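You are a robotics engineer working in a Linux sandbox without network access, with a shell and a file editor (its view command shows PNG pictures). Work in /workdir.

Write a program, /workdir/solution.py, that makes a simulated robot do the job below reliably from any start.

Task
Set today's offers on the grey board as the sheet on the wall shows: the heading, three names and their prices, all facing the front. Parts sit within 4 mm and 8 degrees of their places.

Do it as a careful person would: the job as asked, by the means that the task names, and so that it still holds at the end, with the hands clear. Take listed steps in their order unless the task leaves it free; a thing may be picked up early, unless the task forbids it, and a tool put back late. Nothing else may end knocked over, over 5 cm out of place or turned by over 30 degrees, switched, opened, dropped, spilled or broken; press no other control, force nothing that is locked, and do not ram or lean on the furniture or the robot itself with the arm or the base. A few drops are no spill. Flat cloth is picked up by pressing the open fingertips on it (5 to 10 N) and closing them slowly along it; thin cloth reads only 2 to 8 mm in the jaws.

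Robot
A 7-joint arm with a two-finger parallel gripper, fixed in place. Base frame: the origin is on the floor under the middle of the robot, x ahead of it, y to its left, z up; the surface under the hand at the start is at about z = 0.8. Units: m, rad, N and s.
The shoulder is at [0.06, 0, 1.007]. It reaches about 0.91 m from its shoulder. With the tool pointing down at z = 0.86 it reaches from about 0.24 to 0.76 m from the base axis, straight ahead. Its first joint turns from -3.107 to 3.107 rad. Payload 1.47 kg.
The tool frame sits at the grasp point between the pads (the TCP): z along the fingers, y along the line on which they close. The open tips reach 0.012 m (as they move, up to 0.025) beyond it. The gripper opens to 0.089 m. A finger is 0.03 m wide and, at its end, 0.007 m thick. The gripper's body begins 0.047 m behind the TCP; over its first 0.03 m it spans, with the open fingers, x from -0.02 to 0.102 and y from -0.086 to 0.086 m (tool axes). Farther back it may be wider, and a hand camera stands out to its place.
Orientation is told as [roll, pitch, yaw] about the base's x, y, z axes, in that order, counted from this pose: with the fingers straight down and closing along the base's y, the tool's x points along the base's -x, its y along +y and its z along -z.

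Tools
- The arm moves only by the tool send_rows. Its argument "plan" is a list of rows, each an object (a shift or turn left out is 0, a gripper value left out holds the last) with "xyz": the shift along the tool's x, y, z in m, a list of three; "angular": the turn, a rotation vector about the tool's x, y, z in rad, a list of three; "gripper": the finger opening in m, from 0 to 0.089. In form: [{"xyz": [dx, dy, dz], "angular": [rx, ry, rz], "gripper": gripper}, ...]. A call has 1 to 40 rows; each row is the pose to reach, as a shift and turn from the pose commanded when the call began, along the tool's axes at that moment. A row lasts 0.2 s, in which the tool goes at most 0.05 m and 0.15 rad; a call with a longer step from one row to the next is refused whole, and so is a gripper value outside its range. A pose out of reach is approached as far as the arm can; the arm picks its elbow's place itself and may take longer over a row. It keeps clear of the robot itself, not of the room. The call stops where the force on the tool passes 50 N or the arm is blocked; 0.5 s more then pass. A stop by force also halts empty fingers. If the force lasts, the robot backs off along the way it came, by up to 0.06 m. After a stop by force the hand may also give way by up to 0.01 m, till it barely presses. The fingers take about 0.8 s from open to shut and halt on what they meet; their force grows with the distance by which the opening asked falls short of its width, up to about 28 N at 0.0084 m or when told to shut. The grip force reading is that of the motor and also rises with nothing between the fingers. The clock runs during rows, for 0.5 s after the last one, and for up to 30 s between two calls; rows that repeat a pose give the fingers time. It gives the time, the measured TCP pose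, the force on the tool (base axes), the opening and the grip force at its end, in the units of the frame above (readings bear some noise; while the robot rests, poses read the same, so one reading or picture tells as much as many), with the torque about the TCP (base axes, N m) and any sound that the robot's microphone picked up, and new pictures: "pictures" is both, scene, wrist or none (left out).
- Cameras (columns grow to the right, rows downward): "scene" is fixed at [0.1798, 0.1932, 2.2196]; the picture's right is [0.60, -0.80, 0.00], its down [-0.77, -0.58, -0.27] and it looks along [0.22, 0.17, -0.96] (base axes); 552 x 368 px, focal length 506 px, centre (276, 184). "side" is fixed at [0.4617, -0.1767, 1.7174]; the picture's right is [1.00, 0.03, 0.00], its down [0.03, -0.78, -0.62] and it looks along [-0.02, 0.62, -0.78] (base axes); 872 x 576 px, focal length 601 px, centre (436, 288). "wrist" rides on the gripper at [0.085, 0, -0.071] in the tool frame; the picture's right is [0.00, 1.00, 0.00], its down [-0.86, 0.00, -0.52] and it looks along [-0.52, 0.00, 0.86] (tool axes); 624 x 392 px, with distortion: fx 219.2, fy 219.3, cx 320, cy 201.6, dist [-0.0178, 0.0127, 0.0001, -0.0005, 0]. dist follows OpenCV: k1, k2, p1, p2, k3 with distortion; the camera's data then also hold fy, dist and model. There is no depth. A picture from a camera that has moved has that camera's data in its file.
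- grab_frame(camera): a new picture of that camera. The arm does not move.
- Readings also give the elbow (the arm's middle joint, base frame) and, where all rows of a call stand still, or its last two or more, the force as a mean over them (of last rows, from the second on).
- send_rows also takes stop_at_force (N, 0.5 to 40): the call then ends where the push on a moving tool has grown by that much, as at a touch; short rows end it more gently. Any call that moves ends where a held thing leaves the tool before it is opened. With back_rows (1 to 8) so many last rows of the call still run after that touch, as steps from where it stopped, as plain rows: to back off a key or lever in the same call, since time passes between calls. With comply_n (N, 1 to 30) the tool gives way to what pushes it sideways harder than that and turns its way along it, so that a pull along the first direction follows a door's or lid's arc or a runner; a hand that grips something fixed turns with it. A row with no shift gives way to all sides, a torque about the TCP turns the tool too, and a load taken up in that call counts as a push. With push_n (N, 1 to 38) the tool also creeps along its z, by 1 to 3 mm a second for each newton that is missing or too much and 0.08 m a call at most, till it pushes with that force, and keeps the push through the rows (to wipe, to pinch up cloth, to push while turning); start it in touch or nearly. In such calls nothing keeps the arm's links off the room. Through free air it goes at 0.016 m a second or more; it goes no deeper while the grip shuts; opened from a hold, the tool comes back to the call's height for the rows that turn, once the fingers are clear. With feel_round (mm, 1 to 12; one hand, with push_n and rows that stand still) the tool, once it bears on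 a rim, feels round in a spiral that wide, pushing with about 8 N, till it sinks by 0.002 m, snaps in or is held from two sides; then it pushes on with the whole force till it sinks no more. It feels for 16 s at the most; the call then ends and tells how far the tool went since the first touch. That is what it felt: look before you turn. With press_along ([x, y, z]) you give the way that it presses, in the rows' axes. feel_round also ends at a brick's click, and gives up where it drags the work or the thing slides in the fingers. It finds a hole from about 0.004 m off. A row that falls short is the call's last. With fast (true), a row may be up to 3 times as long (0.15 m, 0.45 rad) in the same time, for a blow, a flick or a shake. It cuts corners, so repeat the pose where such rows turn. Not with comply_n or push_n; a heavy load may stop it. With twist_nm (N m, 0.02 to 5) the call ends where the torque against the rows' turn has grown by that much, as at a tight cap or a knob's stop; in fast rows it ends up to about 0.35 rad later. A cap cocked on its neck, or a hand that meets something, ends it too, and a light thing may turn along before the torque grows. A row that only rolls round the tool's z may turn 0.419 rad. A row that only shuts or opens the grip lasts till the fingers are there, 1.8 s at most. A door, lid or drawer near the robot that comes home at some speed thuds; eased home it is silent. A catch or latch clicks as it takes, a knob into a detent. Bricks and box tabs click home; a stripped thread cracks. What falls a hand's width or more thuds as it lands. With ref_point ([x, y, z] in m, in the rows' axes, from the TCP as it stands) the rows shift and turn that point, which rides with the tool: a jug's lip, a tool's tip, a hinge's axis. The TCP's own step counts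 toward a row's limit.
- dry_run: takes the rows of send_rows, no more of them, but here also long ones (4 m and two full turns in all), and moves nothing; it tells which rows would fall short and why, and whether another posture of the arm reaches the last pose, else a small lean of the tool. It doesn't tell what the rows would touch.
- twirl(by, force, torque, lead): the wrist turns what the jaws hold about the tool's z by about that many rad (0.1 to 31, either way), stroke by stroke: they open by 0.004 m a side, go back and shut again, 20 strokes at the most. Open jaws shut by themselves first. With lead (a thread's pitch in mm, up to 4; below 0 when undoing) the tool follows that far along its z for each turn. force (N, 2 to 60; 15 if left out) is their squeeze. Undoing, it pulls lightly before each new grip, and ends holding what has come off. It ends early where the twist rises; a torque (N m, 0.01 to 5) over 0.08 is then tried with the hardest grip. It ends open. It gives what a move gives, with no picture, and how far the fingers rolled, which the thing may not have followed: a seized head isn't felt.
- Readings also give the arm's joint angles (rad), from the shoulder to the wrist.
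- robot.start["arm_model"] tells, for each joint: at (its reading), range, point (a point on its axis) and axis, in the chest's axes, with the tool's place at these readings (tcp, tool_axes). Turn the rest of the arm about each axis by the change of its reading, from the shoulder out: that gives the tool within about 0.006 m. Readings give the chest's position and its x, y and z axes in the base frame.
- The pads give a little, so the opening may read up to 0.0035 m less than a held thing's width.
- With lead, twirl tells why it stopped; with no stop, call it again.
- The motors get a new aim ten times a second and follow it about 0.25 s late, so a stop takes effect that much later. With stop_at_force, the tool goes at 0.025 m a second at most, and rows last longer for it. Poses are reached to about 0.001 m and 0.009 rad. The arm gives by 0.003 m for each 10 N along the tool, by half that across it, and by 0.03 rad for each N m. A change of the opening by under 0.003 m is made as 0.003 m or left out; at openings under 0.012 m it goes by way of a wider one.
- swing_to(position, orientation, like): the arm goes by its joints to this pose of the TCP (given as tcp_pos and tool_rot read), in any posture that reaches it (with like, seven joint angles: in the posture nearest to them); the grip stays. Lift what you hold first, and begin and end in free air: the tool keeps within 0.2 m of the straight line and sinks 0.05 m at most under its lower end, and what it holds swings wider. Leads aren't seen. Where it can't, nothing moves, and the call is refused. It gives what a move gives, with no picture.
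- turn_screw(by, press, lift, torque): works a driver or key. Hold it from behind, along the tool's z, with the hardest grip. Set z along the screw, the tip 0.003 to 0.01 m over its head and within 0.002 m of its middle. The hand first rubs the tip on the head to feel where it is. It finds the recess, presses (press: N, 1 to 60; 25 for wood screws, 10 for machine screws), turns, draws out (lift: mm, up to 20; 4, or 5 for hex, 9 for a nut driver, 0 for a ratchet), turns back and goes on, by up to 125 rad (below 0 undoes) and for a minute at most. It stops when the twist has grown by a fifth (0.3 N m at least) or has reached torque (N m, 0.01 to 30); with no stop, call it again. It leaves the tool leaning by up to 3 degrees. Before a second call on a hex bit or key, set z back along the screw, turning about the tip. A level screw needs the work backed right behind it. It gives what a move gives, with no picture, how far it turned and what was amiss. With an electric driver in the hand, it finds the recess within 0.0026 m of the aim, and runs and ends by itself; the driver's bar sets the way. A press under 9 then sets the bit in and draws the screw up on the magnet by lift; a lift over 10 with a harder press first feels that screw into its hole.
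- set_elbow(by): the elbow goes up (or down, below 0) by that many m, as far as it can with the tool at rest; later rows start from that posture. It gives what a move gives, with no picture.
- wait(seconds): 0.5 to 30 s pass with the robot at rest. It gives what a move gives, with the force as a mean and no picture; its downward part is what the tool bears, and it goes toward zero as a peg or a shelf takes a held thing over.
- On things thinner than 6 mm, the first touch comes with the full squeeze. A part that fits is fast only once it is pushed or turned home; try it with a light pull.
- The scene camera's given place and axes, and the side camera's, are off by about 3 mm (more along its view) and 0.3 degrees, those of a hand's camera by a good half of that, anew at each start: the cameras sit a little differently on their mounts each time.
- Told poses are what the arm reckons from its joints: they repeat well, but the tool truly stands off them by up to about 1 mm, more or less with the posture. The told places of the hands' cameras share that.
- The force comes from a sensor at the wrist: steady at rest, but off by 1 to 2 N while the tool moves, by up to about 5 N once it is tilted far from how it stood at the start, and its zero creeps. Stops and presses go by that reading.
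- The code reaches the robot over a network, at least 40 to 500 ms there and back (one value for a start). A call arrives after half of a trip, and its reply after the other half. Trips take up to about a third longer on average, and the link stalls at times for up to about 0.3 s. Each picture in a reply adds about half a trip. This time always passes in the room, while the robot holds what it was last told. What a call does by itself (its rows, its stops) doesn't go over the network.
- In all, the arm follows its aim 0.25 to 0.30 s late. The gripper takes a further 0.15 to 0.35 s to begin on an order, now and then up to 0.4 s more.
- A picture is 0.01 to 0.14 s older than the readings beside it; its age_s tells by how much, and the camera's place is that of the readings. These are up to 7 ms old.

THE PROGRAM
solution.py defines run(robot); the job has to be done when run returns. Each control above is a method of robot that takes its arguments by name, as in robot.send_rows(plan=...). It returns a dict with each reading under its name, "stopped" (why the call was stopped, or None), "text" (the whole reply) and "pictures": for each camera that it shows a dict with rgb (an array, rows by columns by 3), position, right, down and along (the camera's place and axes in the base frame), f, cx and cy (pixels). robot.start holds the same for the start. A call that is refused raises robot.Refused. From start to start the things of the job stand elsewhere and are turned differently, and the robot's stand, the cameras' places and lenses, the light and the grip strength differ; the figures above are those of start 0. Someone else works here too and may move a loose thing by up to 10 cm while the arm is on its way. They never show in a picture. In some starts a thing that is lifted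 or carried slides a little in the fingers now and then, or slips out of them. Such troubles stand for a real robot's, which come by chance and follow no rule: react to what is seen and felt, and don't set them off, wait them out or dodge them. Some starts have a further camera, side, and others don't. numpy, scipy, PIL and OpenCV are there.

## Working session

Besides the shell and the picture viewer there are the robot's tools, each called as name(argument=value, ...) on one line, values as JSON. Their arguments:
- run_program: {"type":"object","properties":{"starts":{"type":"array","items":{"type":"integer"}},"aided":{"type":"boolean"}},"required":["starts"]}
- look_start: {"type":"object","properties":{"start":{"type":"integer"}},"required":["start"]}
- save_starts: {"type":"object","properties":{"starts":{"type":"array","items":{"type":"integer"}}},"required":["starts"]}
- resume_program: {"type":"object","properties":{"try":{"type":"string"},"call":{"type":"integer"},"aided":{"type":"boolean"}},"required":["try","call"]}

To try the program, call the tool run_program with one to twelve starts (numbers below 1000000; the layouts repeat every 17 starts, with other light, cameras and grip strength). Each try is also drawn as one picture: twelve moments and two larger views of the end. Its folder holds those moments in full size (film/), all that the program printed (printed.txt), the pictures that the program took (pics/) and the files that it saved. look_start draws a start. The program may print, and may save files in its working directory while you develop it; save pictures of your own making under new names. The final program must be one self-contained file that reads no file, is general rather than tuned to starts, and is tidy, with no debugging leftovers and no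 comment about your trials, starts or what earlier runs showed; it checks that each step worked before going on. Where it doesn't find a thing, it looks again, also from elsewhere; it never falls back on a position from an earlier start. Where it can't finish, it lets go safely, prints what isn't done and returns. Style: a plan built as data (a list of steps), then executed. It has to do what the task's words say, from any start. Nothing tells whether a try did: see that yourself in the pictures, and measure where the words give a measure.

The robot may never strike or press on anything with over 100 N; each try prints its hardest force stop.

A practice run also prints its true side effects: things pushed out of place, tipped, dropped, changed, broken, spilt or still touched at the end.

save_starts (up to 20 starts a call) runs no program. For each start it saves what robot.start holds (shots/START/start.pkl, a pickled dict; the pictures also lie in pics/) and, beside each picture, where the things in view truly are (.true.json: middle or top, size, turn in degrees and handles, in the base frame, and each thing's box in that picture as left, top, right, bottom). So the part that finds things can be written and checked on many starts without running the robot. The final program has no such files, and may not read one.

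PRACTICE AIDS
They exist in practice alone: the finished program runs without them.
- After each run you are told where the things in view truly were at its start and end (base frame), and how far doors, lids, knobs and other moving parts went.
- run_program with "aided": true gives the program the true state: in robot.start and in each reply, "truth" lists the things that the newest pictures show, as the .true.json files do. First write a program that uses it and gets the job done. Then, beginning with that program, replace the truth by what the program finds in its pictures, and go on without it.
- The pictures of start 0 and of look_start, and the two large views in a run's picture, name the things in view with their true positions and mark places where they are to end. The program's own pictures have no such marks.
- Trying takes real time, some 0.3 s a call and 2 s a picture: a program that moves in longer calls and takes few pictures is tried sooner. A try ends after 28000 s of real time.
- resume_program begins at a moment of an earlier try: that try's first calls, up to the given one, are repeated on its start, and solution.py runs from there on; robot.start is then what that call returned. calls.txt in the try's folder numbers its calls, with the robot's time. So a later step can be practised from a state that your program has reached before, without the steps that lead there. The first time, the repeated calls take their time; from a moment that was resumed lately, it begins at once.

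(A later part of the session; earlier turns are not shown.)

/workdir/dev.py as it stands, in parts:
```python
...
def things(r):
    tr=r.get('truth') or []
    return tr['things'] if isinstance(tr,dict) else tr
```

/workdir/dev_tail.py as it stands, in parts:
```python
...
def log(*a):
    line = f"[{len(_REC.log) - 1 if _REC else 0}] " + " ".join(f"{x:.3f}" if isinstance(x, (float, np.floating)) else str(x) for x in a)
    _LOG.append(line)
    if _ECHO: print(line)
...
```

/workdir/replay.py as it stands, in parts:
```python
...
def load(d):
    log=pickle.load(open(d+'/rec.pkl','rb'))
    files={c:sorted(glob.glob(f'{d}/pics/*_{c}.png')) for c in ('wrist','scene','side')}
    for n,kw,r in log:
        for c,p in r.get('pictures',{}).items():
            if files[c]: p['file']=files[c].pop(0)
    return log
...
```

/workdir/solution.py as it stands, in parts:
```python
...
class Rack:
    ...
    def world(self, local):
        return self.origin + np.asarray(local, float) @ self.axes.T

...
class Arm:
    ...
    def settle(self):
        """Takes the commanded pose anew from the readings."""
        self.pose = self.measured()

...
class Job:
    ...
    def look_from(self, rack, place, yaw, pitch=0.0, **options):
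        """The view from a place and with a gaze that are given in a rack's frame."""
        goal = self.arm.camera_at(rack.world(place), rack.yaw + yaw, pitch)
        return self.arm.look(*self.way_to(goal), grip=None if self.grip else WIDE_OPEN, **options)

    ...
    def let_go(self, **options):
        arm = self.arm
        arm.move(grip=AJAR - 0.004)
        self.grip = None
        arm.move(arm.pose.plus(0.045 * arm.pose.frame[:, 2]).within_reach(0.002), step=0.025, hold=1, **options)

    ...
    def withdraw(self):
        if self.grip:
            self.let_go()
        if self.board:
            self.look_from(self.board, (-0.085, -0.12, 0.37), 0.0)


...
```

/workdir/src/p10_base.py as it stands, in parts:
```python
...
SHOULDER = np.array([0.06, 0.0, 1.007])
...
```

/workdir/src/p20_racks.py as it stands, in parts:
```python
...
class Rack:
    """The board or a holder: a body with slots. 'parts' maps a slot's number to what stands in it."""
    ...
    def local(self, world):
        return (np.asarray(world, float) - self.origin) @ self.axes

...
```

```bash
cd /workdir && cat src/p50_job.py; cat dev_tail.py build.sh
```

```text
# ---------------------------------------------------------------- the job

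@dataclass(eq=False)
class Part:
    """A plate or a tile, and where it stands."""
    length: float
    face: np.ndarray
    rack: Rack
    slot: int


@dataclass
class Step:
    what: str
    action: object
    arguments: tuple = ()


def slot_name(slot):
    if slot < 4:
        return f"name {slot}" if slot else "the heading"
    return f"digit {(slot - 4) % 3 + 1} of price {(slot - 4) // 3 + 1}"


class Job:
    def __init__(self, robot):
        self.arm = Arm(robot)
        self.board = self.wall = self.fields = self.grip = None
        self.holders, self.parts, self.views = [], [], []

    # ------------------------------------------------------------ the plans

    def survey_plan(self):
        return [Step("find the board", self.find_board),
                Step("check the hand camera against the board", self.calibrate),
                Step("read the sheet", self.read_sheet),
                Step("look over the left holder", self.survey_holder, (-1,)),
                Step("look over the right holder", self.survey_holder, (1,))]

    def work_plan(self):
        scores = np.array([[likeness(wanted, part.face) if part.length == slot[3] else -9.0 for part in self.parts]
                           for wanted, slot in zip(self.fields, BOARD_SLOTS)])
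        pairs = list(zip(*linear_sum_assignment(scores, maximize=True)))
        log("scores", [(int(k), round(float(scores[slot, k]), 2)) for slot, k in pairs])
        self.wanted = [self.parts[k] for _, k in pairs]
        return ([Step(f"set {slot_name(slot)}", self.set_part, (self.parts[k], slot)) for slot, k in pairs]
                + [Step("put a holder back", self.put_back, (holder,)) for holder in self.holders]
                + [Step("check the board", self.check_board)])

    # ------------------------------------------------------------ getting about

    def side(self, point):
        return 1 if self.board.local(point)[0] > 0 else -1

    def way_to(self, goal):
        """Poses that lead up, across and down to the goal. The wrist turns well clear of the wall."""
        path = [self.arm.pose.at_least(SAFE_Z), goal.at_least(SAFE_Z)]
        if abs(goal.yaw - self.arm.pose.yaw) > 0.5:
            path[1:1] = [pose.plus(-max(0.0, self.board.local(pose.pos)[1] + 0.02) * self.board.axes[:, 1])
                         for pose in path]
        return [pose.within_reach() for pose in path] + [goal]

    def look_from(self, rack, place, yaw, pitch=0.0, **options):
        """The view from a place and with a gaze that are given in a rack's frame."""
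        goal = self.arm.camera_at(rack.world(place), rack.yaw + yaw, pitch)
        return self.arm.look(*self.way_to(goal), grip=None if self.grip else WIDE_OPEN, **options)

    def grasp_pose(self, rack, slot, above=0.0):
        """The pose for the part in a slot, with the hand camera on the side away from the board."""
        pos = rack.rim(slot) + (GRIP_HEIGHT - SLOT_DEPTH + above) * UP
        return Pose(pos, wound(pos, rack.yaw - np.pi * (self.side(pos) > 0)))

    # ------------------------------------------------------------ the survey

    def find_board(self):
        arm = self.arm
        for bearing in (None, 0.6, 0.0, -0.6, 1.2):
            if bearing is not None:
                place = np.array([0.4 * np.cos(bearing), 0.4 * np.sin(bearing), 1.15])
                arm.look(arm.pose.at_least(1.1), Pose(place, wound(place, bearing - np.pi / 2)), pictures="both")
            self.views = [arm.view("scene"), arm.view()]
            score, place, yaw = spot_board(self.views)
            if score < 0.25:
                continue
            self.board = Rack(BOARD_SLOTS, BOARD_BLOCKS, place, yaw)
            self.views.append(self.look_from(self.board, (-0.085, -0.1, 0.35), 0.0, pictures="both"))
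            self.board, _, share = fit_rack(self.board, self.views[-1:], (8, 5, 3, 2), (0.01, 0.01, 0.003, 0.03))
            log("board", score, share)
            if share > 0.7:
                self.views.append(arm.view("scene"))
                return
        raise Trouble("the board was not found")

    def calibrate(self):
        """Finds how the hand camera sits on its mount from views of the board from four sides."""
        views = [self.look_from(self.board, *station) for station in (
            ((0.07, -0.02, 0.25), -np.pi), ((0.0, 0.03, 0.26), -np.pi / 2), ((-0.07, -0.02, 0.25), 0.0),
            ((-0.06, -0.14, 0.24), np.pi / 2 - 0.45, -0.3))]
        self.board, self.arm.camera_error, share = fit_rack(
            self.board, views + self.views[2:3], (5, 3, 2, 2), (0.01, 0.01, 0.001, 0.03),
            camera_spread=(0.003,) * 3 + (0.004,) * 3)
        log("cal", share, self.board.origin, np.degrees(self.board.yaw), self.arm.camera_error * 1000)
        if share < 0.7:
            raise Trouble("the views of the board do not agree")

    def read_sheet(self):
        views = []
        for place in ((-0.05, -0.12, 0.40), (-0.17, -0.14, 0.42), (0.05, -0.17, 0.44), (-0.1, -0.2, 0.36)):
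            views.append(self.look_from(self.board, place, np.pi / 2 - 0.45, -0.85))
            if len(views) > 1:
                self.wall = wall_distance(views[-2:], self.board)
                self.fields = read_sheet(views, self.board, self.wall)
                if self.fields:
                    return
        raise Trouble("the sheet could not be read")

    def locate_holder(self, side, kinds):
        """Looks for the holder on one side of the board. kinds: the racks that it may be."""
        views = self.views
        for aside, forward in ((0.08, 0.02), (0.03, 0.09), (0.12, -0.02), (0.0, 0.0)):
            _, place, yaw = spot_holder(views, self.board, side)
            rough = Rack([], [], place - 0.018 * UP, yaw)
            top = self.look_from(rough, (aside * side, -forward, 0.27), -np.pi * (side > 0), pictures="both")
            views = [top, self.arm.view("scene")]
            _, place, yaw = spot_holder(views, self.board, side)
            fits = [fit_rack(replace(kind, origin=place - 0.018 * UP, yaw=yaw), [top], (8, 5, 3, 2),
                             (0.01, 0.01, 0.001, 0.05), with_parts=True) for kind in kinds]
            holder, _, share = max(fits, key=lambda fit: fit[2])
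            log("holder", side, np.array([fit[2] for fit in fits]), holder.origin, np.degrees(holder.yaw))
            if share > 0.7:
                self.views = views + self.views
                return holder
        raise Trouble("a holder was not found")

    def survey_holder(self, side):
        kinds = [Rack(slots, blocks, None, 0.0, dict.fromkeys(range(len(slots))))
                 for slots, blocks in ((PLATE_SLOTS, PLATE_BLOCKS), (TILE_SLOTS, TILE_BLOCKS))]
        for _ in range(3):
            holder = self.locate_holder(side, kinds)
            views = [self.look_from(holder, (0, y, 0.17), np.pi / 2, -0.35) for y in (-0.17, -0.055)]
            holder, _, share = fit_rack(holder, views + self.views[:1], (3, 2), (0.001, 0.001, 0.001, 0.005), with_parts=True)
            log("fronts", share, holder.origin[2] * 1000)
            if share > 0.8:
                break
        else:
            raise Trouble("the parts in a holder could not be made out")
        for slot in holder.parts:
            holder.parts[slot] = Part(holder.slots[slot][3], face_of(holder, slot, views), holder, slot)
        self.holders.append(holder)
        self.parts += holder.parts.values()

    # ------------------------------------------------------------ taking from a holder

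    def shortfall(self, holder, slot):
        """How far the holder has to come forward for the hand to get at this slot."""
        for pull in np.arange(0, 0.2, 0.004):
            pose = self.grasp_pose(holder, slot, 0.064).plus(-pull * self.board.axes[:, 1])
            if pose.spare_reach() > 0.008 and self.wall - self.board.local(pose.pos)[1] > WALL_ROOM:
                break
        return pull

    def relocate(self, holder):
        self.views = [self.look_from(self.board, (0.2 * self.side(holder.origin), -0.1, 0.35),
                                     -np.pi * (self.side(holder.origin) > 0), pictures="both"), self.arm.view("scene")]
        found = self.locate_holder(self.side(holder.origin), [holder])
        holder.origin[:2], holder.yaw = found.origin[:2], found.yaw

    def close_on(self, holder, slot):
        """Grips the part in a slot. Returns False if the holder was not where it had been."""
        arm = self.arm
        view = arm.look(*self.way_to(self.grasp_pose(holder, slot, 0.045)), grip=AJAR)
        fitted, _, share = fit_rack(holder, [view], (8, 5, 3, 2), (0.004, 0.004, 0.00005, 0.03), with_parts=True)
        log("hover", slot, round(share, 2), (fitted.origin - holder.origin) @ holder.axes * 1000)
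        if share > 0.6:
            holder.origin, holder.yaw = fitted.origin, fitted.yaw
            if arm.move(self.grasp_pose(holder, slot, 0.03), self.grasp_pose(holder, slot), guard=4):
                arm.go(grip=0.0)
                if 0.004 < arm.opening < 0.011:
                    return True
            log("grip failed", arm.reply["text"])
            self.let_go()
        self.relocate(holder)
        return False

    def let_go(self, **options):
        arm = self.arm
        arm.move(grip=AJAR - 0.004)
        self.grip = None
        arm.move(arm.pose.plus(0.045 * arm.pose.frame[:, 2]).within_reach(0.002), step=0.025, hold=1, **options)

    def slide(self, holder, distance):
        """Slides a holder forward (or back) by a part that stands in it."""
        shift = -distance * self.board.axes[:, 1]
        ends = [holder, replace(holder, origin=holder.origin + shift)]
        handle = min(holder.parts, key=lambda slot: (max(self.shortfall(end, slot) for end in ends),
                                                     abs(holder.slots[slot][0]), abs(holder.slots[slot][1])))
        if self.close_on(holder, handle):
            start = self.arm.pose
            self.arm.move(start.plus(shift), guard=15)
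            holder.origin = holder.origin + (self.arm.pose.pos - start.pos) * [1, 1, 0]
            holder.pulled += (start.pos - self.arm.pose.pos) @ self.board.axes[:, 1]
            log("slid", distance, holder.pulled, self.arm.reply["stopped"])
            self.let_go()

    def take(self, part):
        holder = part.rack
        for _ in range(5):
            if self.shortfall(holder, part.slot) > 0:
                self.slide(holder, 0.006 + max(self.shortfall(holder, other.slot)
                                               for other in self.wanted if other.rack is holder))
            elif self.close_on(holder, part.slot):
                del holder.parts[part.slot]
                part.rack = None
                self.grip = Grip(np.array([0.0, 0.0, -GRIP_HEIGHT]))
                self.carry(*(self.arm.pose.plus(height * UP) for height in (0.006, 0.016, 0.035, 0.064)))
                return
        raise Trouble("the part could not be taken")

    def put_back(self, holder):
        for _ in range(3):
            if abs(holder.pulled) < 0.01:
                return
            self.slide(holder, -holder.pulled)
        raise Trouble("the holder could not be slid back")

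    # ------------------------------------------------------------ setting on the board

    def carry(self, *poses, **options):
        done = self.arm.move(*poses, **options)
        if not done and "changed by as much" not in (self.arm.reply["stopped"] or ""):
            log("carry stopped", self.arm.opening, self.arm.reply["ft_force"], self.arm.reply["text"].split("\n")[-3:])
        if self.arm.opening < 0.003 or (not done and "guard" not in options and self.arm.reply["stopped"]):
            raise Trouble("the part was dropped")
        return done

    def over(self, board, slot, above):
        """The pose that holds the part's lower edge this far over a slot, leaning if the reach is short."""
        foot = board.rim(slot)
        yaw = self.arm.pose.yaw + wrap(2 * (board.yaw - self.arm.pose.yaw)) / 2
        for lean in np.radians(np.arange(0, 6.1, 0.5)) * np.cos(yaw - board.yaw):
            if self.grip.pose_for(foot + max(above, 0.0) * UP, yaw, lean).spare_reach() > 0.005:
                break
        return self.grip.pose_for(foot + above * UP, yaw, lean)

    def held_place(self):
        """The middle of the held part's lower edge and the part's axes."""
        pose = self.arm.measured()
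        return pose.pos + pose.frame @ self.grip.offset, pose.frame @ self.grip.axes

    def bring(self, part, slot):
        """Carries the held part to beside the board and along its step to over the slot."""
        arm, board = self.arm, self.board
        in_the_way = any(BOARD_SLOTS[other][1] == BOARD_SLOTS[slot][1] for other in board.parts)
        goal = self.over(board, slot, 0.052 if in_the_way else 0.022)
        high = goal.at_least(arm.pose.pos[2])
        aside = self.side(arm.pose.pos) * (0.15 + part.length / 2) - BOARD_SLOTS[slot][0]
        self.carry(arm.pose.at_least(high.pos[2]).within_reach(0.005),
                   high.plus(aside * board.axes[:, 0]).within_reach(0.005), high, goal)

    def insert(self, part, slot):
        arm = self.arm
        for _ in range(5):
            if not self.carry(self.over(self.board, slot, 0.009), guard=4, hold=1, pictures="wrist"):
                self.carry(arm.pose.plus(0.008 * UP), hold=2, pictures="wrist")
            view = arm.view()
            arm.pose = Pose.of(*view.hand[:2], arm.pose.yaw)
            self.grip = fit_grip(view, part.length, self.grip)
            foot, axes = self.held_place()
            board, _, share = fit_rack(self.board, [view], (4, 3, 2), (0.002, 0.002, 0.0001, 0.004), cover=lambda points, view: hidden(
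                (points - foot) @ axes, (view.pos - foot) @ axes, [part_block(part.length, 0.002)]))
            log("over", slot, share, (board.origin - self.board.origin) @ board.axes * 1000, "grip",
                (self.grip.offset + GRIP_HEIGHT * UP) * 1000, np.degrees([self.grip.tilt, self.grip.skew, arm.pose.roll]))

            def depth():
                return board.rim(slot)[2] - self.held_place()[0][2]
            home = self.over(board, slot, -SLOT_DEPTH - 0.002)
            self.carry(self.over(board, slot, 0.004), home, guard=5, step=0.003)
            log("depth", depth() * 1000, arm.reply["ft_force"])
            if depth() < 0.008:
                self.carry(home, guard=7, step=0.002)
                log("depth 2", depth() * 1000, arm.reply["ft_force"])
            if depth() < 0.008:
                before = arm.pose.pos
                arm.feel_round()
                log("felt", depth() * 1000, (arm.pose.pos - before) @ board.axes * 1000, arm.reply["ft_force"], arm.reply["text"].split("\n")[-1])
            if depth() > 0.008:
                return
            self.carry(arm.pose.plus(0.01 * UP))
        raise Trouble("the part does not go into its slot")

    def set_part(self, part, slot):
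        self.take(part)
        self.bring(part, slot)
        self.insert(part, slot)
        self.let_go(pictures="wrist")
        self.board.parts[slot], part.rack, part.slot = part, self.board, slot

    def check_board(self):
        self.look_from(self.board, (0, -0.2, 0.22), np.pi / 2, -0.45)

    def withdraw(self):
        if self.grip:
            self.let_go()
        if self.board:
            self.look_from(self.board, (-0.085, -0.12, 0.37), 0.0)


def run(robot):
    job = Job(robot)
    for plan in (job.survey_plan, job.work_plan):
        for step in plan():
            try:
                step.action(*step.arguments)
            except Trouble as trouble:
                print(f"Not done: {step.what} ({trouble}).")
                log("TROUBLE", step.what, trouble)
                job.arm.look(pictures="both")
                if job.grip:
                    spot = Rack([], [], job.arm.pose.pos * [1, 1, 0] + 0.8 * UP, job.board.yaw)
                    job.grip = None
                    job.look_from(spot, (-0.07, -0.03, 0.28), 0.0)
                    job.look_from(spot, (0.07, -0.03, 0.28), -np.pi)
                    job.look_from(spot, (0.0, -0.16, 0.24), np.pi / 2, -0.3)
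                job.withdraw()
                if plan == job.survey_plan:
                    return
    job.withdraw()


# ---- development harness (not part of the final program)
import pickle as _pickle, time as _time
np.set_printoptions(precision=3, suppress=True, linewidth=200)
_LOG = []
_REC = None
def log(*a):
    line = f"[{len(_REC.log) - 1 if _REC else 0}] " + " ".join(f"{x:.3f}" if isinstance(x, (float, np.floating)) else str(x) for x in a)
    _LOG.append(line)
    if _ECHO: print(line)
_ECHO = False
class _Rec:
    def __init__(s, robot):
        s._r = robot; s.start = robot.start; s.Refused = robot.Refused; s.log = [('start', {}, s._strip(robot.start))]
    def _strip(s, r):
        r = dict(r); r['pictures'] = {c: {k: v for k, v in p.items() if k != 'rgb'} for c, p in (r.get('pictures') or {}).items()}
        return r
    def __getattr__(s, n):
        f = getattr(s._r, n)
        def g(**kw):
            try: r = f(**kw)
            except s.Refused as e:
                s.log.append((n, kw, {'refused': str(e)})); raise
            s.log.append((n, kw, s._strip(r))); return r
        return g
_run = run
def run(robot):
    global _REC
    _REC = rec = _Rec(robot); t = _time.time(); _LOG.clear()
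    try: _run(rec)
    finally:
        if not _ECHO:
            _pickle.dump(rec.log, open('rec.pkl', 'wb')); open('log.txt', 'w').write("\n".join(_LOG) + "\n")
        print('real s', round(_time.time() - t), 'cpu', round(_time.process_time()))
cat src/p[0-9]*.py dev_tail.py > solution.py; python3 -m pyflakes solution.py 2>/dev/null; python3 -c "import solution"
```

```bash
cd /workdir && cat dev.py replay.py drops.py crops.py mont.py; ls runs; ls runs/009_start9 runs/009_start9/pics | head -100; cat runs/009_start9/log.txt | tail -30
```

```text
import sys,time,glob,re
exec(''.join(open(f).read() for f in sorted(glob.glob('src/p[0-9]*.py'))))
from replay import *
from mont import mont
np.set_printoptions(precision=1,suppress=True,linewidth=200)
def log(*a): pass
def prepared(d):
    """arm with calibration and board, from a recorded run"""
    L=load(d); fake=Fake(d); job=Job(fake); job.find_board(); job.calibrate()
    return job,L
def view_at(job,L,i,cam='wrist'):
    job.arm.reply=fill(L[i][2]); return job.arm.view(cam)
def things(r):
    tr=r.get('truth') or []
    return tr['things'] if isinstance(tr,dict) else tr
import pickle,glob,cv2,numpy as np,os
def load(d):
    log=pickle.load(open(d+'/rec.pkl','rb'))
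    files={c:sorted(glob.glob(f'{d}/pics/*_{c}.png')) for c in ('wrist','scene','side')}
    for n,kw,r in log:
        for c,p in r.get('pictures',{}).items():
            if files[c]: p['file']=files[c].pop(0)
    return log
def fill(r):
    r=dict(r); r['pictures']={c:dict(p,rgb=cv2.imread(p['file'])[:,:,::-1].copy()) for c,p in r.get('pictures',{}).items() if 'file' in p}
    return r
class End(BaseException): pass
class Fake:
    class Refused(Exception): pass
    def __init__(s,d):
        s.log=load(d); s.i=0; s.start=fill(s.log[0][2])
    def __getattr__(s,n):
        def g(**kw):
            s.i+=1
            if s.i>=len(s.log): raise End()
            m,k,r=s.log[s.i]
            if m!=n: print('DIVERGED at',s.i,m,n); raise End()
            if 'refused' in r: raise s.Refused(r['refused'])
            return fill(r)
        return g
from dev import *
for d in sys.argv[1:]:
    L=load(d)
    tb=[t for n,k,r in L for t in things(r) if t['name']=='offers board'][0]
    TB=Rack([],[],np.array(tb['centre'][:2]+[0.8]),np.radians(-45))
    tg=None
    for i,(n,k,r) in enumerate(L):
        if n=='send_rows' and k['plan'][-1].get('gripper')==0.0: tg=(i,r['time_s'],TB.local(r['tcp_pos']))
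        if 'left the tool' in (r.get('stopped') or ''):
            print(d[5:],'call',i,'gripped',tg[0],'at',tg[2]*1000,'dt',round(r['time_s']-tg[1],1),'stopped at',TB.local(r['tcp_pos'])*1000,r['stopped'][:17],'of',len(k['plan']),[l for l in r['text'].split('\n') if 'sound' in l or 'thud' in l])
            seen={}
            for n2,k2,r2 in L[i:i+6]:
                for t in things(r2):
                    if t.get('tilt',0)>4 and t['size'][1]<0.05 or min(abs(t['centre'][2]-z) for z in (0.83,0.836,0.862,0.888,0.914,0.851,0.809))>0.0015: seen[t['name']]=t
            for t in seen.values(): print('    ',t['name'],TB.local(t['centre'])*1000,'yaw',t['yaw']+45,'tilt',t['tilt'],t['size'],t['foot_top_z'])
import sys,cv2
from mont import mont
from replay import load
d=sys.argv[1]; x0,x1,y0,y1=map(int,sys.argv[2].split(',')); sc=float(sys.argv[3]); cols=int(sys.argv[4])
log=load(d); ims=[]
for n in sys.argv[5:]:
    cam='wrist'
    if n[-1]=='s': cam='scene'; n=n[:-1]
    i=int(n)
    while cam not in log[i][2].get('pictures',{}): i+=1
    im=cv2.imread(log[i][2]['pictures'][cam]['file'])[y0:y1,x0:x1]
    im=cv2.resize(im,None,fx=sc,fy=sc,interpolation=cv2.INTER_CUBIC); im=(255*(im/255.)**0.7).astype('uint8')
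    cv2.putText(im,str(i),(4,14),0,0.5,(0,255,255),1); ims.append(im)
mont(ims,'tmp/a.png',cols)
import sys,cv2,numpy as np
def mont(files,out,cols=2,scale=1.0,gain=1.0):
    ims=[]
    for f in files:
        im=cv2.imread(f) if isinstance(f,str) else f
        im=np.clip(im.astype(float)*gain,0,255).astype(np.uint8)
        if scale!=1: im=cv2.resize(im,None,fx=scale,fy=scale,interpolation=cv2.INTER_CUBIC if scale>1 else cv2.INTER_AREA)
        if isinstance(f,str): cv2.putText(im,f.split('/')[-1][:-4],(4,14),0,0.5,(0,255,255),1)
        ims.append(im)
    h=max(i.shape[0] for i in ims); w=max(i.shape[1] for i in ims)
    rows=(len(ims)+cols-1)//cols
    M=np.zeros((rows*h,cols*w,3),np.uint8)
    for k,im in enumerate(ims):
        if im.ndim==2: im=np.dstack([im]*3)
        M[k//cols*h:k//cols*h+im.shape[0],k%cols*w:k%cols*w+im.shape[1]]=im
    cv2.imwrite(out,M)
if __name__=='__main__':
    d=sys.argv[1]; mont([f'{d}/pics/{int(n):03d}_wrist.png' for n in sys.argv[5:]],sys.argv[2],int(sys.argv[3]),float(sys.argv[4]),1.3)
002_start0
003_start0
004_start0
005_start5
006_start4
006_start6
006_start9
007_start0
008_start1
008_start2
008_start3
008_start4
008_start5
008_start7
009_start10
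009_start11
009_start12
009_start13
009_start14
009_start15
009_start16
009_start5
009_start6
009_start7
009_start8
009_start9
runs/009_start9:
calls.txt
film
film.png
log.txt
pics
printed.txt
rec.pkl
solution.py

runs/009_start9/pics:
000_scene.json
000_scene.png
000_side.json
000_side.png
000_wrist.json
000_wrist.png
001_scene.json
001_scene.png
001_wrist.json
001_wrist.png
004_wrist.json
004_wrist.png
005_wrist.json
005_wrist.png
007_wrist.json
007_wrist.png
008_wrist.json
008_wrist.png
010_wrist.json
010_wrist.png
011_wrist.json
011_wrist.png
013_scene.json
013_scene.png
013_wrist.json
013_wrist.png
014_wrist.json
014_wrist.png
016_wrist.json
016_wrist.png
019_scene.json
019_scene.png
019_wrist.json
019_wrist.png
020_wrist.json
020_wrist.png
022_wrist.json
022_wrist.png
025_wrist.json
025_wrist.png
032_wrist.json
032_wrist.png
036_wrist.json
036_wrist.png
037_wrist.json
037_wrist.png
044_wrist.json
044_wrist.png
048_wrist.json
048_wrist.png
049_wrist.json
049_wrist.png
056_wrist.json
056_wrist.png
059_wrist.json
059_wrist.png
061_wrist.json
061_wrist.png
067_wrist.json
067_wrist.png
071_wrist.json
071_wrist.png
074_wrist.json
074_wrist.png
081_wrist.json
081_wrist.png
087_wrist.json
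087_wrist.png
091_wrist.json
091_wrist.png
092_wrist.json
092_wrist.png
098_wrist.json
098_wrist.png
102_wrist.json
102_wrist.png
103_wrist.json
103_wrist.png
109_wrist.json
109_wrist.png
112_wrist.json
112_wrist.png
113_wrist.json
113_wrist.png
119_wrist.json
119_wrist.png
123_wrist.json
123_wrist.png
124_wrist.json
[65] over 4 0.994 [0.149 0.065 0.028] grip [-0.433  0.344 -0.117] [ 0.086 -0.003  0.001]
[66] depth 12.514 [0.0, 0.1, 2.2]
[69] hover 7 0.930 [-0.07   0.125 -0.001]
[74] over 5 0.984 [0.038 0.073 0.022] grip [ 0.333  0.322 -0.05 ] [-0.029 -0.003  0.038]
[75] depth 12.144 [-0.4, 0.2, 2.5]
[78] hover 1 0.940 [ 0.216 -0.077 -0.022]
[83] over 6 0.994 [-0.226  0.033  0.055] grip [ 0.067  0.307 -0.167] [-0.057 -0.002  0.029]
[84] depth 12.091 [-1.2, 0.2, 2.7]
[87] hover 0 0.890 [ 0.154 -0.274 -0.009]
[92] over 7 0.991 [0.221 0.029 0.02 ] grip [-0.433  0.316 -0.217] [ 0.057 -0.002  0.225]
[93] depth 12.308 [-0.9, 0.2, 2.9]
[96] hover 8 0.840 [-0.522  0.454  0.026]
[101] over 8 0.978 [0.252 0.078 0.016] grip [ 0.233  0.098 -0.167] [ 0.029 -0.001 -0.037]
[102] depth 11.853 [-0.1, 0.2, 2.4]
[105] hover 2 0.960 [ 0.465  0.063 -0.002]
[110] over 9 0.991 [-0.195  0.46   0.071] grip [-0.167  0.287 -0.267] [-0.124 -0.002  0.211]
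[111] depth 12.106 [-0.1, 0.1, 2.6]
[114] hover 3 0.900 [-0.229 -0.584 -0.007]
[118] carry stopped 0.000 [-0.1, 1.0, -0.1] ['chest position: [-0.0001, 0.0001, 1.007]', 'chest axes: [[1.0, 0.0001, 0.0], [-0.0001, 1.0, 0.0], [0.0, 0.0, 1.0]]', 'stopped in row 9: the held thing left the tool; the commanded pose is now the measured one']
[118] TROUBLE set digit 1 of price 3 the part was dropped
[128] hover 9 0.860 [-0.16  -0.249  0.016]
[133] over 11 0.985 [ 0.141  0.225 -0.008] grip [-0.267  0.154  0.1  ] [-0.143 -0.001 -0.114]
[134] depth 11.759 [-1.1, 0.2, 3.3]
[137] hover 6 0.930 [-0.176  0.147  0.01 ]
[142] over 12 0.981 [-0.167  0.695  0.017] grip [-0.267  0.228 -0.167] [-0.21  -0.002 -0.135]
[143] depth 2.450 [-0.5, 0.8, -0.3]
[144] depth 2 1.950 [-0.4, 0.5, 0.0]
[145] felt 12.448 [  0.85   -0.705 -10.5  ] [-5.3, -1.9, 8.7] chest axes: [[1.0, 0.0, 0.0003], [0.0, 1.0, 0.0001], [-0.0003, -0.0001, 1.0]]
[148] hover 4 0.960 [0.232 0.093 0.008]
[151] slid -0.090 0.000 None
```

```bash
cd /workdir && python3 - <<'E'
from dev import *
for d,c in (('runs/009_start9',118),('runs/009_start16',None),('runs/009_start12',None),('runs/009_start7',None)):
    L=load(d)
    i0=[i for i,(n,k,r) in enumerate(L) if 'left the tool' in (r.get('stopped') or '')][0]
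    print(d,i0,[(i,list(L[i][2]['pictures'])) for i in range(i0,i0+10) if L[i][2]['pictures']])
    print(L[i0][2]['text'][-600:])
    print([k for k in L[i0][2]])
E
python3 crops.py runs/009_start9 0,624,0,392 1.2 2 119 120 122 124
```

```text
runs/009_start9 118 [(119, ['scene', 'wrist']), (121, ['wrist']), (123, ['wrist']), (124, ['wrist']), (126, ['wrist'])]
time_s: 339.9
tcp_pos: [0.5305, 0.2895, 0.9251]
tool_rot: [0.001, 0.002, 2.353]
ft_force: [-0.1, 1.0, -0.1]
wrist_torque: [-0.17, -0.01, -0.02]
opening: 0.0
grip_force: 22.5
joint angles: [0.974, 0.346, -0.483, 1.761, 0.178, 1.08, 1.22]
elbow: [0.1601, 0.105, 1.2669]
joints allow a turn about the tool's z of: [2.269, -4.363]
chest position: [-0.0001, 0.0001, 1.007]
chest axes: [[1.0, 0.0001, 0.0], [-0.0001, 1.0, 0.0], [0.0, 0.0, 1.0]]
stopped in row 9: the held thing left the tool; the commanded pose is now the measured one
['stopped', 'text', 'time_s', 'tcp_pos', 'tool_rot', 'ft_force', 'wrist_torque', 'opening', 'grip_force', 'joint angles', 'elbow', "joints allow a turn about the tool's z of", 'chest position', 'chest axes', 'stopped in row 9', 'truth', 'pictures']
runs/009_start16 67 [(68, ['scene', 'wrist']), (70, ['wrist']), (72, ['wrist']), (73, ['wrist']), (75, ['wrist'])]
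time_s: 205.6
tcp_pos: [0.5627, 0.1992, 0.9783]
tool_rot: [-0.005, -0.001, 2.367]
ft_force: [0.2, 0.1, -0.1]
wrist_torque: [-0.02, 0.02, 0.01]
opening: 0.0
grip_force: 22.6
joint angles: [0.581, 0.232, -0.23, 1.726, 0.061, 1.185, 1.11]
elbow: [0.1639, 0.0541, 1.28]
joints allow a turn about the tool's z of: [1.92, -4.189]
chest position: [-0.0, -0.0002, 1.0069]
chest axes: [[1.0, 0.0, 0.0], [0.0, 1.0, 0.0], [0.0, 0.0, 1.0]]
stopped in row 9: the held thing left the tool; the commanded pose is now the measured one
['stopped', 'text', 'time_s', 'tcp_pos', 'tool_rot', 'ft_force', 'wrist_torque', 'opening', 'grip_force', 'joint angles', 'elbow', "joints allow a turn about the tool's z of", 'chest position', 'chest axes', 'stopped in row 9', 'truth', 'pictures']
runs/009_start12 38 [(39, ['scene', 'wrist']), (40, ['wrist']), (42, ['wrist']), (44, ['wrist']), (45, ['wrist']), (46, ['wrist'])]
time_s: 122.3
tcp_pos: [0.1293, 0.4217, 0.9203]
tool_rot: [-0.002, -0.002, -0.798]
ft_force: [-0.2, 0.4, 0.0]
wrist_torque: [-0.06, -0.02, 0.0]
opening: 0.0
grip_force: 22.3
joint angles: [0.555, -0.124, 0.834, 2.272, 0.112, 0.958, -1.023]
elbow: [0.0389, 0.032, 1.3019]
joints allow a turn about the tool's z of: [4.189, -2.094]
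chest position: [-0.0001, -0.0001, 1.007]
chest axes: [[1.0, 0.0, 0.0], [0.0, 1.0, 0.0], [0.0, 0.0, 1.0]]
stopped in row 4: the held thing left the tool; the commanded pose is now the measured one
['stopped', 'text', 'time_s', 'tcp_pos', 'tool_rot', 'ft_force', 'wrist_torque', 'opening', 'grip_force', 'joint angles', 'elbow', "joints allow a turn about the tool's z of", 'chest position', 'chest axes', 'stopped in row 4', 'truth', 'pictures']
runs/009_start7 29 [(30, ['scene', 'wrist']), (31, ['wrist']), (33, ['wrist']), (35, ['wrist']), (36, ['wrist']), (37, ['wrist'])]
time_s: 105.0
tcp_pos: [0.2556, 0.6615, 0.9201]
tool_rot: [0.002, 0.0, -0.733]
ft_force: [-0.4, -0.1, 0.2]
wrist_torque: [0.0, -0.06, 0.0]
opening: 0.0
grip_force: 22.2
joint angles: [0.972, 1.021, 0.785, 0.799, -0.649, 1.501, -0.902]
elbow: [0.1809, 0.243, 1.128]
joints allow a turn about the tool's z of: [4.189, -2.269]
chest position: [0.0001, 0.0001, 1.0071]
chest axes: [[1.0, 0.0, 0.0], [0.0, 1.0, 0.0], [0.0, 0.0, 1.0]]
stopped in row 4: the held thing left the tool; the commanded pose is now the measured one
['stopped', 'text', 'time_s', 'tcp_pos', 'tool_rot', 'ft_force', 'wrist_torque', 'opening', 'grip_force', 'joint angles', 'elbow', "joints allow a turn about the tool's z of", 'chest position', 'chest axes', 'stopped in row 4', 'truth', 'pictures']
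```

View /workdir/tmp/a.png

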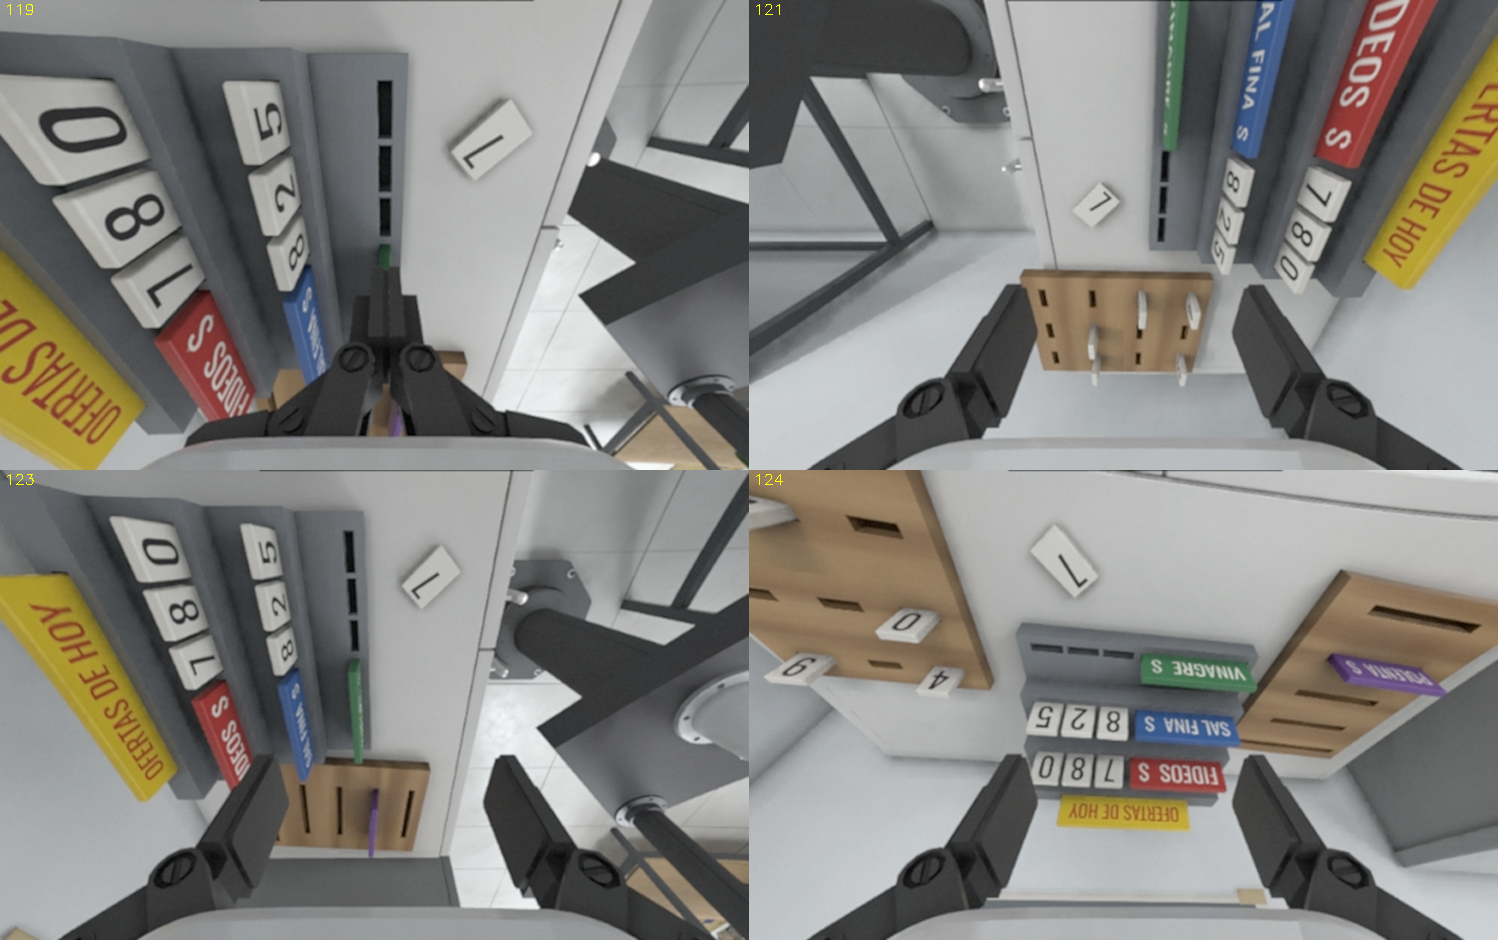

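```bash
cd /workdir && python3 - <<'E'
from dev import *
L=load('runs/009_start16')
for t in things(L[70][2]): print(t)
print(L[0][2]['arm_model'])
for s in range(5,17):
    L=load(f'runs/009_start{s}')
    tb=[t for n,k,r in L for t in things(r) if t['name']=='offers board'][0]
    TB=Rack([],[],np.array(tb['centre'][:2]+[0.8]),np.radians(-45))
    hs={t['name']:(TB.local(t['centre'])[:2]*1000,t['yaw']+45) for n,k,r in L[:25][::-1] for t in things(r) if 'holder' in t['name'] or 'rack' in t['name']}
    print(s,tb['yaw'],'robot',TB.local(SHOULDER)*1000,hs)
E
python3 -c "import mujoco" ; python3 -c "import torch"; python3 -c "import numba"; nproc; python3 -c "import cv2,scipy,numpy;print(cv2.__version__,scipy.__version__,numpy.__version__)"
```

```text
{'name': 'heading plate', 'centre': [0.562, 0.28, 0.914], 'size': [0.16, 0.008, 0.048], 'yaw': -45.0, 'tilt': 0, 'foot_top_z': [0.89, 0.938]}
{'name': 'noodle name plate', 'centre': [0.484, 0.28, 0.888], 'size': [0.11, 0.008, 0.048], 'yaw': -45.0, 'tilt': 0, 'foot_top_z': [0.864, 0.912]}
{'name': 'number seven tile', 'centre': [0.539, 0.225, 0.888], 'size': [0.03, 0.008, 0.048], 'yaw': -45.0, 'tilt': 0, 'foot_top_z': [0.864, 0.912]}
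{'name': 'number eight tile', 'centre': [0.589, 0.015, 0.83], 'size': [0.03, 0.008, 0.048], 'yaw': -39.0, 'tilt': 0, 'foot_top_z': [0.806, 0.854]}
{'name': 'number zero tile', 'centre': [0.639, -0.025, 0.83], 'size': [0.03, 0.008, 0.048], 'yaw': -39.0, 'tilt': 0, 'foot_top_z': [0.806, 0.854]}
{'name': 'salt name plate', 'centre': [0.445, 0.241, 0.862], 'size': [0.11, 0.008, 0.048], 'yaw': -45.0, 'tilt': 0, 'foot_top_z': [0.838, 0.886]}
{'name': 'number eight tile', 'centre': [0.553, 0.138, 0.854], 'size': [0.03, 0.008, 0.048], 'yaw': -138.0, 'tilt': 90, 'foot_top_z': [0.85, 0.858]}
{'name': 'number two tile', 'centre': [0.772, 0.039, 0.83], 'size': [0.03, 0.008, 0.048], 'yaw': -39.0, 'tilt': 0, 'foot_top_z': [0.806, 0.854]}
{'name': 'number five tile', 'centre': [0.689, -0.065, 0.83], 'size': [0.03, 0.008, 0.048], 'yaw': -39.0, 'tilt': 0, 'foot_top_z': [0.806, 0.854]}
{'name': 'vinegar name plate', 'centre': [0.406, 0.203, 0.836], 'size': [0.11, 0.008, 0.048], 'yaw': -45.0, 'tilt': 0, 'foot_top_z': [0.812, 0.86]}
{'name': 'number seven tile', 'centre': [0.763, 0.13, 0.83], 'size': [0.03, 0.008, 0.048], 'yaw': -39.0, 'tilt': 0, 'foot_top_z': [0.806, 0.854]}
{'name': 'number four tile', 'centre': [0.713, 0.17, 0.83], 'size': [0.03, 0.008, 0.048], 'yaw': -39.0, 'tilt': 0, 'foot_top_z': [0.806, 0.854]}
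{'name': 'number zero tile', 'centre': [0.672, 0.118, 0.83], 'size': [0.03, 0.008, 0.048], 'yaw': -39.0, 'tilt': 0, 'foot_top_z': [0.806, 0.854]}
{'name': 'offers board', 'centre': [0.504, 0.221, 0.851], 'size': [0.24, 0.191, 0.102], 'yaw': -45.0, 'tilt': 0, 'foot_top_z': [0.8, 0.902]}
{'name': 'number three tile', 'centre': [0.68, 0.027, 0.83], 'size': [0.03, 0.008, 0.048], 'yaw': -39.0, 'tilt': 0, 'foot_top_z': [0.806, 0.854]}
{'name': 'number tile holder', 'centre': [0.701, 0.053, 0.809], 'size': [0.2, 0.25, 0.018], 'yaw': -39.0, 'tilt': 0, 'foot_top_z': [0.8, 0.818]}
{'at': [1.3247, -0.14277, 0.0075, 1.86803, 0.00105, 1.41599, -1.80956], 'range': [[-3.05433, 3.05433], [-2.02458, 2.05949], [-3.05433, 3.05433], [-0.05236, 3.15905], [-3.05433, 3.05433], [-1.65806, 3.10669], [-3.05433, 3.05433]], 'point': [[0.06, 0.0, 0.0], [0.06, 0.0, 0.0], [0.0498, -0.0404, 0.29], [0.0621, 0.0101, 0.2975], [0.1449, 0.3505, 0.3214], [0.1449, 0.3505, 0.3214], [0.1629, 0.4243, 0.2244]], 'axis': [[0.0, 0.0, 1.0], [-0.9699, 0.2436, 0.0], [-0.0347, -0.138, 0.9898], [-0.9716, 0.2365, -0.0011], [0.2338, 0.96, -0.1539], [-0.9716, 0.2366, 0.0], [0.0, 0.0003, -1.0]], 'slides': [False, False, False, False, False, False, False], 'tcp': [0.1629, 0.4244, 0.0746], 'tool_axes': [[-1.0, 0.0001, 0.0], [0.0001, 1.0, 0.0003], [0.0, 0.0003, -1.0]]}
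5 -45.0 robot [-107.5 -469.5  207. ] {'name plate holder': (array([-285. ,   33.2]), -1.0), 'number tile holder': (array([247.5,   8.5]), -2.0)}
6 -45.0 robot [ -57.3 -470.2  207. ] {'name plate holder': (array([-251.7,  -18.4]), -1.0), 'number tile holder': (array([272.2, -30.4]), -4.0)}
7 -45.0 robot [  42.4 -520.4  207. ] {'name plate holder': (array([-282.1,   13.4]), 3.0), 'number tile holder': (array([263. , -43.8]), -7.0)}
8 -45.0 robot [  -7.1 -569.9  207. ] {'name plate holder': (array([-260.9,  -13.4]), -10.0), 'number tile holder': (array([261.6,  -8.5]), 7.0)}
9 -45.0 robot [-108.2 -620.1  207. ] {'name plate holder': (array([-246.8,  -43.1]), -4.0), 'number tile holder': (array([265.2, -48.8]), -1.0)}
10 -45.0 robot [ -58.  -569.9  207. ] {'name plate holder': (array([-237.6,   19.8]), 3.0), 'number tile holder': (array([247.5,   1.4]), -1.0)}
11 -45.0 robot [  -7.1 -569.9  207. ] {'name plate holder': (array([-242.5,   -4.9]), -5.0), 'number tile holder': (array([260.2,  29.7]), -3.0)}
12 -45.0 robot [  -7.8 -519.7  207. ] {'number tile holder': (array([246.8, -26.2]), -5.0), 'name plate holder': (array([-256.7,  -70. ]), 0.0)}
13 -45.0 robot [ -57.3 -519.7  207. ] {'number tile holder': (array([238.3, -19.1]), 0.0), 'name plate holder': (array([-251. ,    9.2]), 9.0)}
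14 -45.0 robot [  42.4 -520.4  207. ] {'number tile holder': (array([258.8,  24. ]), 3.0), 'name plate holder': (array([-247.5,  -46.7]), 7.0)}
15 -45.0 robot [  -7.8 -519.7  207. ] {'number tile holder': (array([253.1,   1.4]), -6.0), 'name plate holder': (array([-269.4,   -9.2]), -7.0)}
16 -45.0 robot [-157.7 -470.2  207. ] {'number tile holder': (array([258.1,  20.5]), 6.0), 'name plate holder': (array([-259.5,   12. ]), 10.0)}
2
4.12.0 1.16.1 2.3.5Traceback (most recent call last):
  File "<string>", line 1, in <module>
    import torch
ModuleNotFoundError: No module named 'torch'
Traceback (most recent call last):
  File "<string>", line 1, in <module>
    import numba
ModuleNotFoundError: No module named 'numba'
```

```bash
cd /workdir && python3 crops.py runs/009_start16 0,624,0,392 1.2 2 68 70 72 73
```

```text
(no output)
```

View /workdir/tmp/a.png

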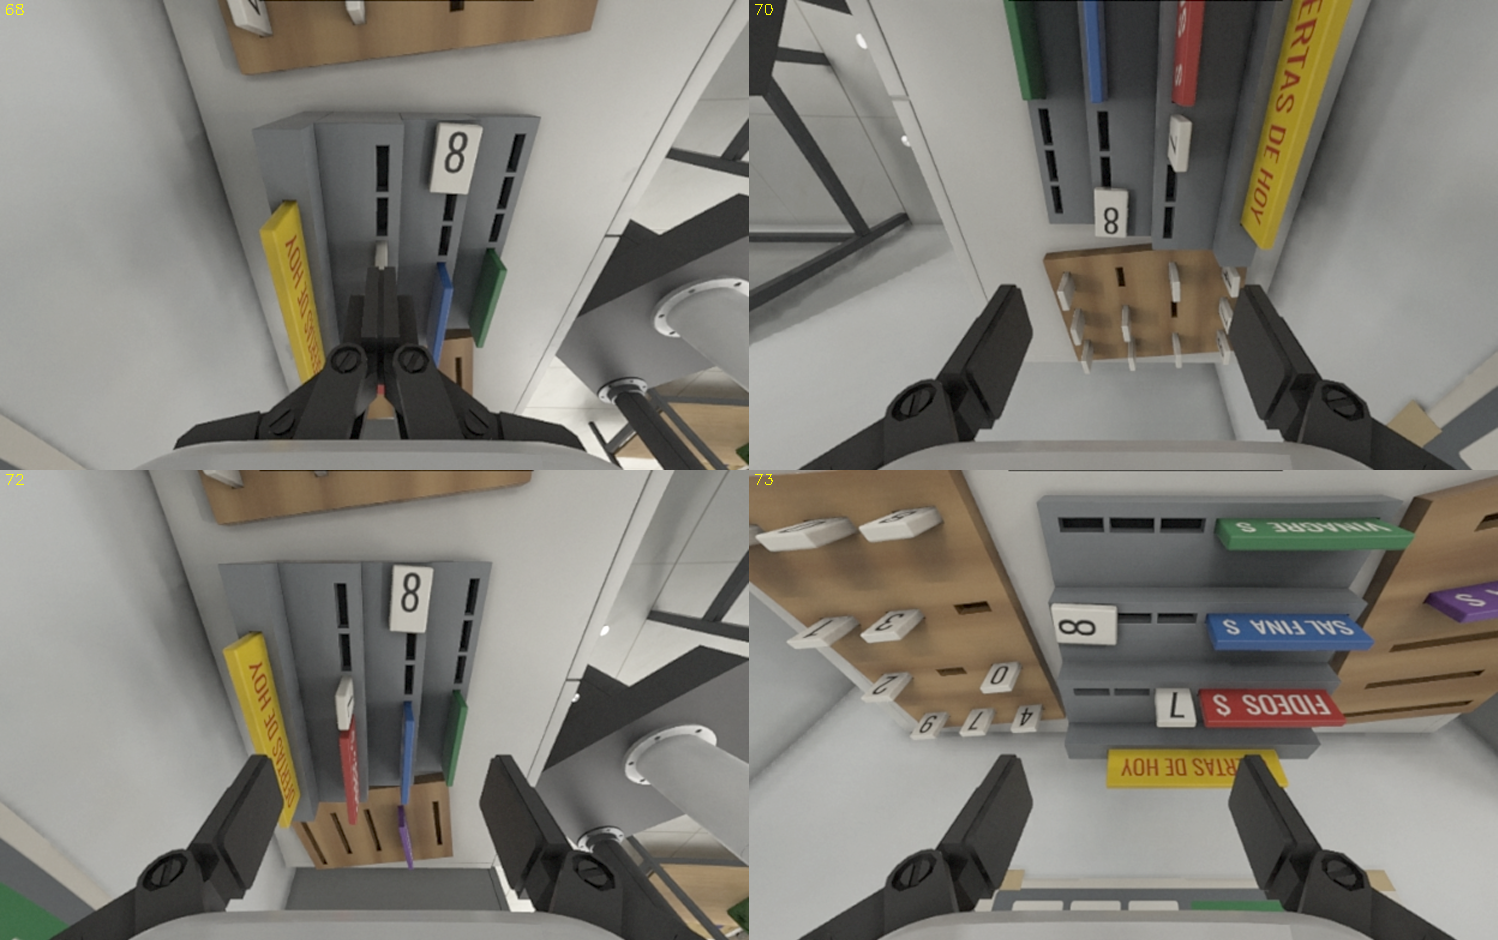

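```bash
cd /workdir && cat > dev_drop.py <<'E'

# ---- test-only: lets parts fall at random moments of the carry, to practise the recovery
import random as _random
_DROP_P = 0.4
_DROP_ROWS = (3, 22)
class _Dropper:
    def __init__(s, robot):
        s._r = robot; s.start = robot.start; s.Refused = robot.Refused
        s.rng = _random.Random(int(np.asarray(robot.start['pictures']['wrist']['rgb'], np.int64).sum()))
        s.left = None; s.armed = False
    def __getattr__(s, n): return getattr(s._r, n)
    def arm_once(s):
        s.left = s.rng.randint(*_DROP_ROWS) if s.rng.random() < _DROP_P else None
    def send_rows(s, **kw):
        plan = kw['plan']
        if s.left is not None and ('stop_at_force' in kw or 'push_n' in kw or 'gripper' in plan[0]): s.left = None
        if s.left is not None:
            if s.left < len(plan):
                k = s.left; s.left = None
                rows = [dict(r, gripper=0.016) if i >= k else r for i, r in enumerate(plan[:k + 3])]
                s._r.send_rows(plan=rows, pictures='none')
                r = dict(s._r.send_rows(plan=[{'gripper': 0.0}], pictures=kw.get('pictures', 'none')))
                r['stopped'] = 'stopped in row 1: the held thing left the tool (test)'
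                log('TESTDROP')
                return r
            s.left -= len(plan)
        return s._r.send_rows(**kw)
E
cat > dev_collect.py <<'E'
_take = Job.take
_carry = Job.carry
def _carry2(self, *poses, **o):
    if len(poses) == 4 and abs(poses[3].pos[2] - poses[0].pos[2] - 0.058) < 1e-6: self.arm.robot.arm_once()
    return _carry(self, *poses, **o)
Job.carry = _carry2
def _run(robot):
    robot = _Dropper(robot)
    job = Job(robot)
    for plan in (job.survey_plan, job.work_plan):
        for step in plan():
            try:
                step.action(*step.arguments)
            except Trouble as trouble:
                log("TROUBLE", step.what, trouble)
                job.arm.settle()
                if job.grip and job.arm.opening < 0.003:
                    at = job.board.local(job.arm.pose.pos)
                    spot = Rack([], [], job.board.world([at[0], min(at[1], 0.05), 0]), job.board.yaw)
                    job.grip = None
                    log("LOOKS", step.arguments[1], spot.origin.tolist())
                    try:
                        job.look_from(spot, (-0.07, -0.02, 0.26), 0.0, pictures="both")
                        job.look_from(spot, (0.0, -0.15, 0.24), np.pi / 2, -0.2)
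                        job.look_from(spot, (0.07, -0.02, 0.26), -np.pi)
                        job.look_from(spot, (0.0, 0.05, 0.26), -np.pi / 2)
                    except Trouble as t: log("LOOK TROUBLE", t)
                    log("LOOKED")
                elif job.grip:
                    job.let_go(); job.withdraw(); return
    job.withdraw()
E
cat src/p[0-9]*.py dev_tail.py dev_drop.py dev_collect.py > solution.py; python3 -c "import solution"; python3 -c "import mujoco; print(mujoco.__version__)"
```

```text
3.10.0
```

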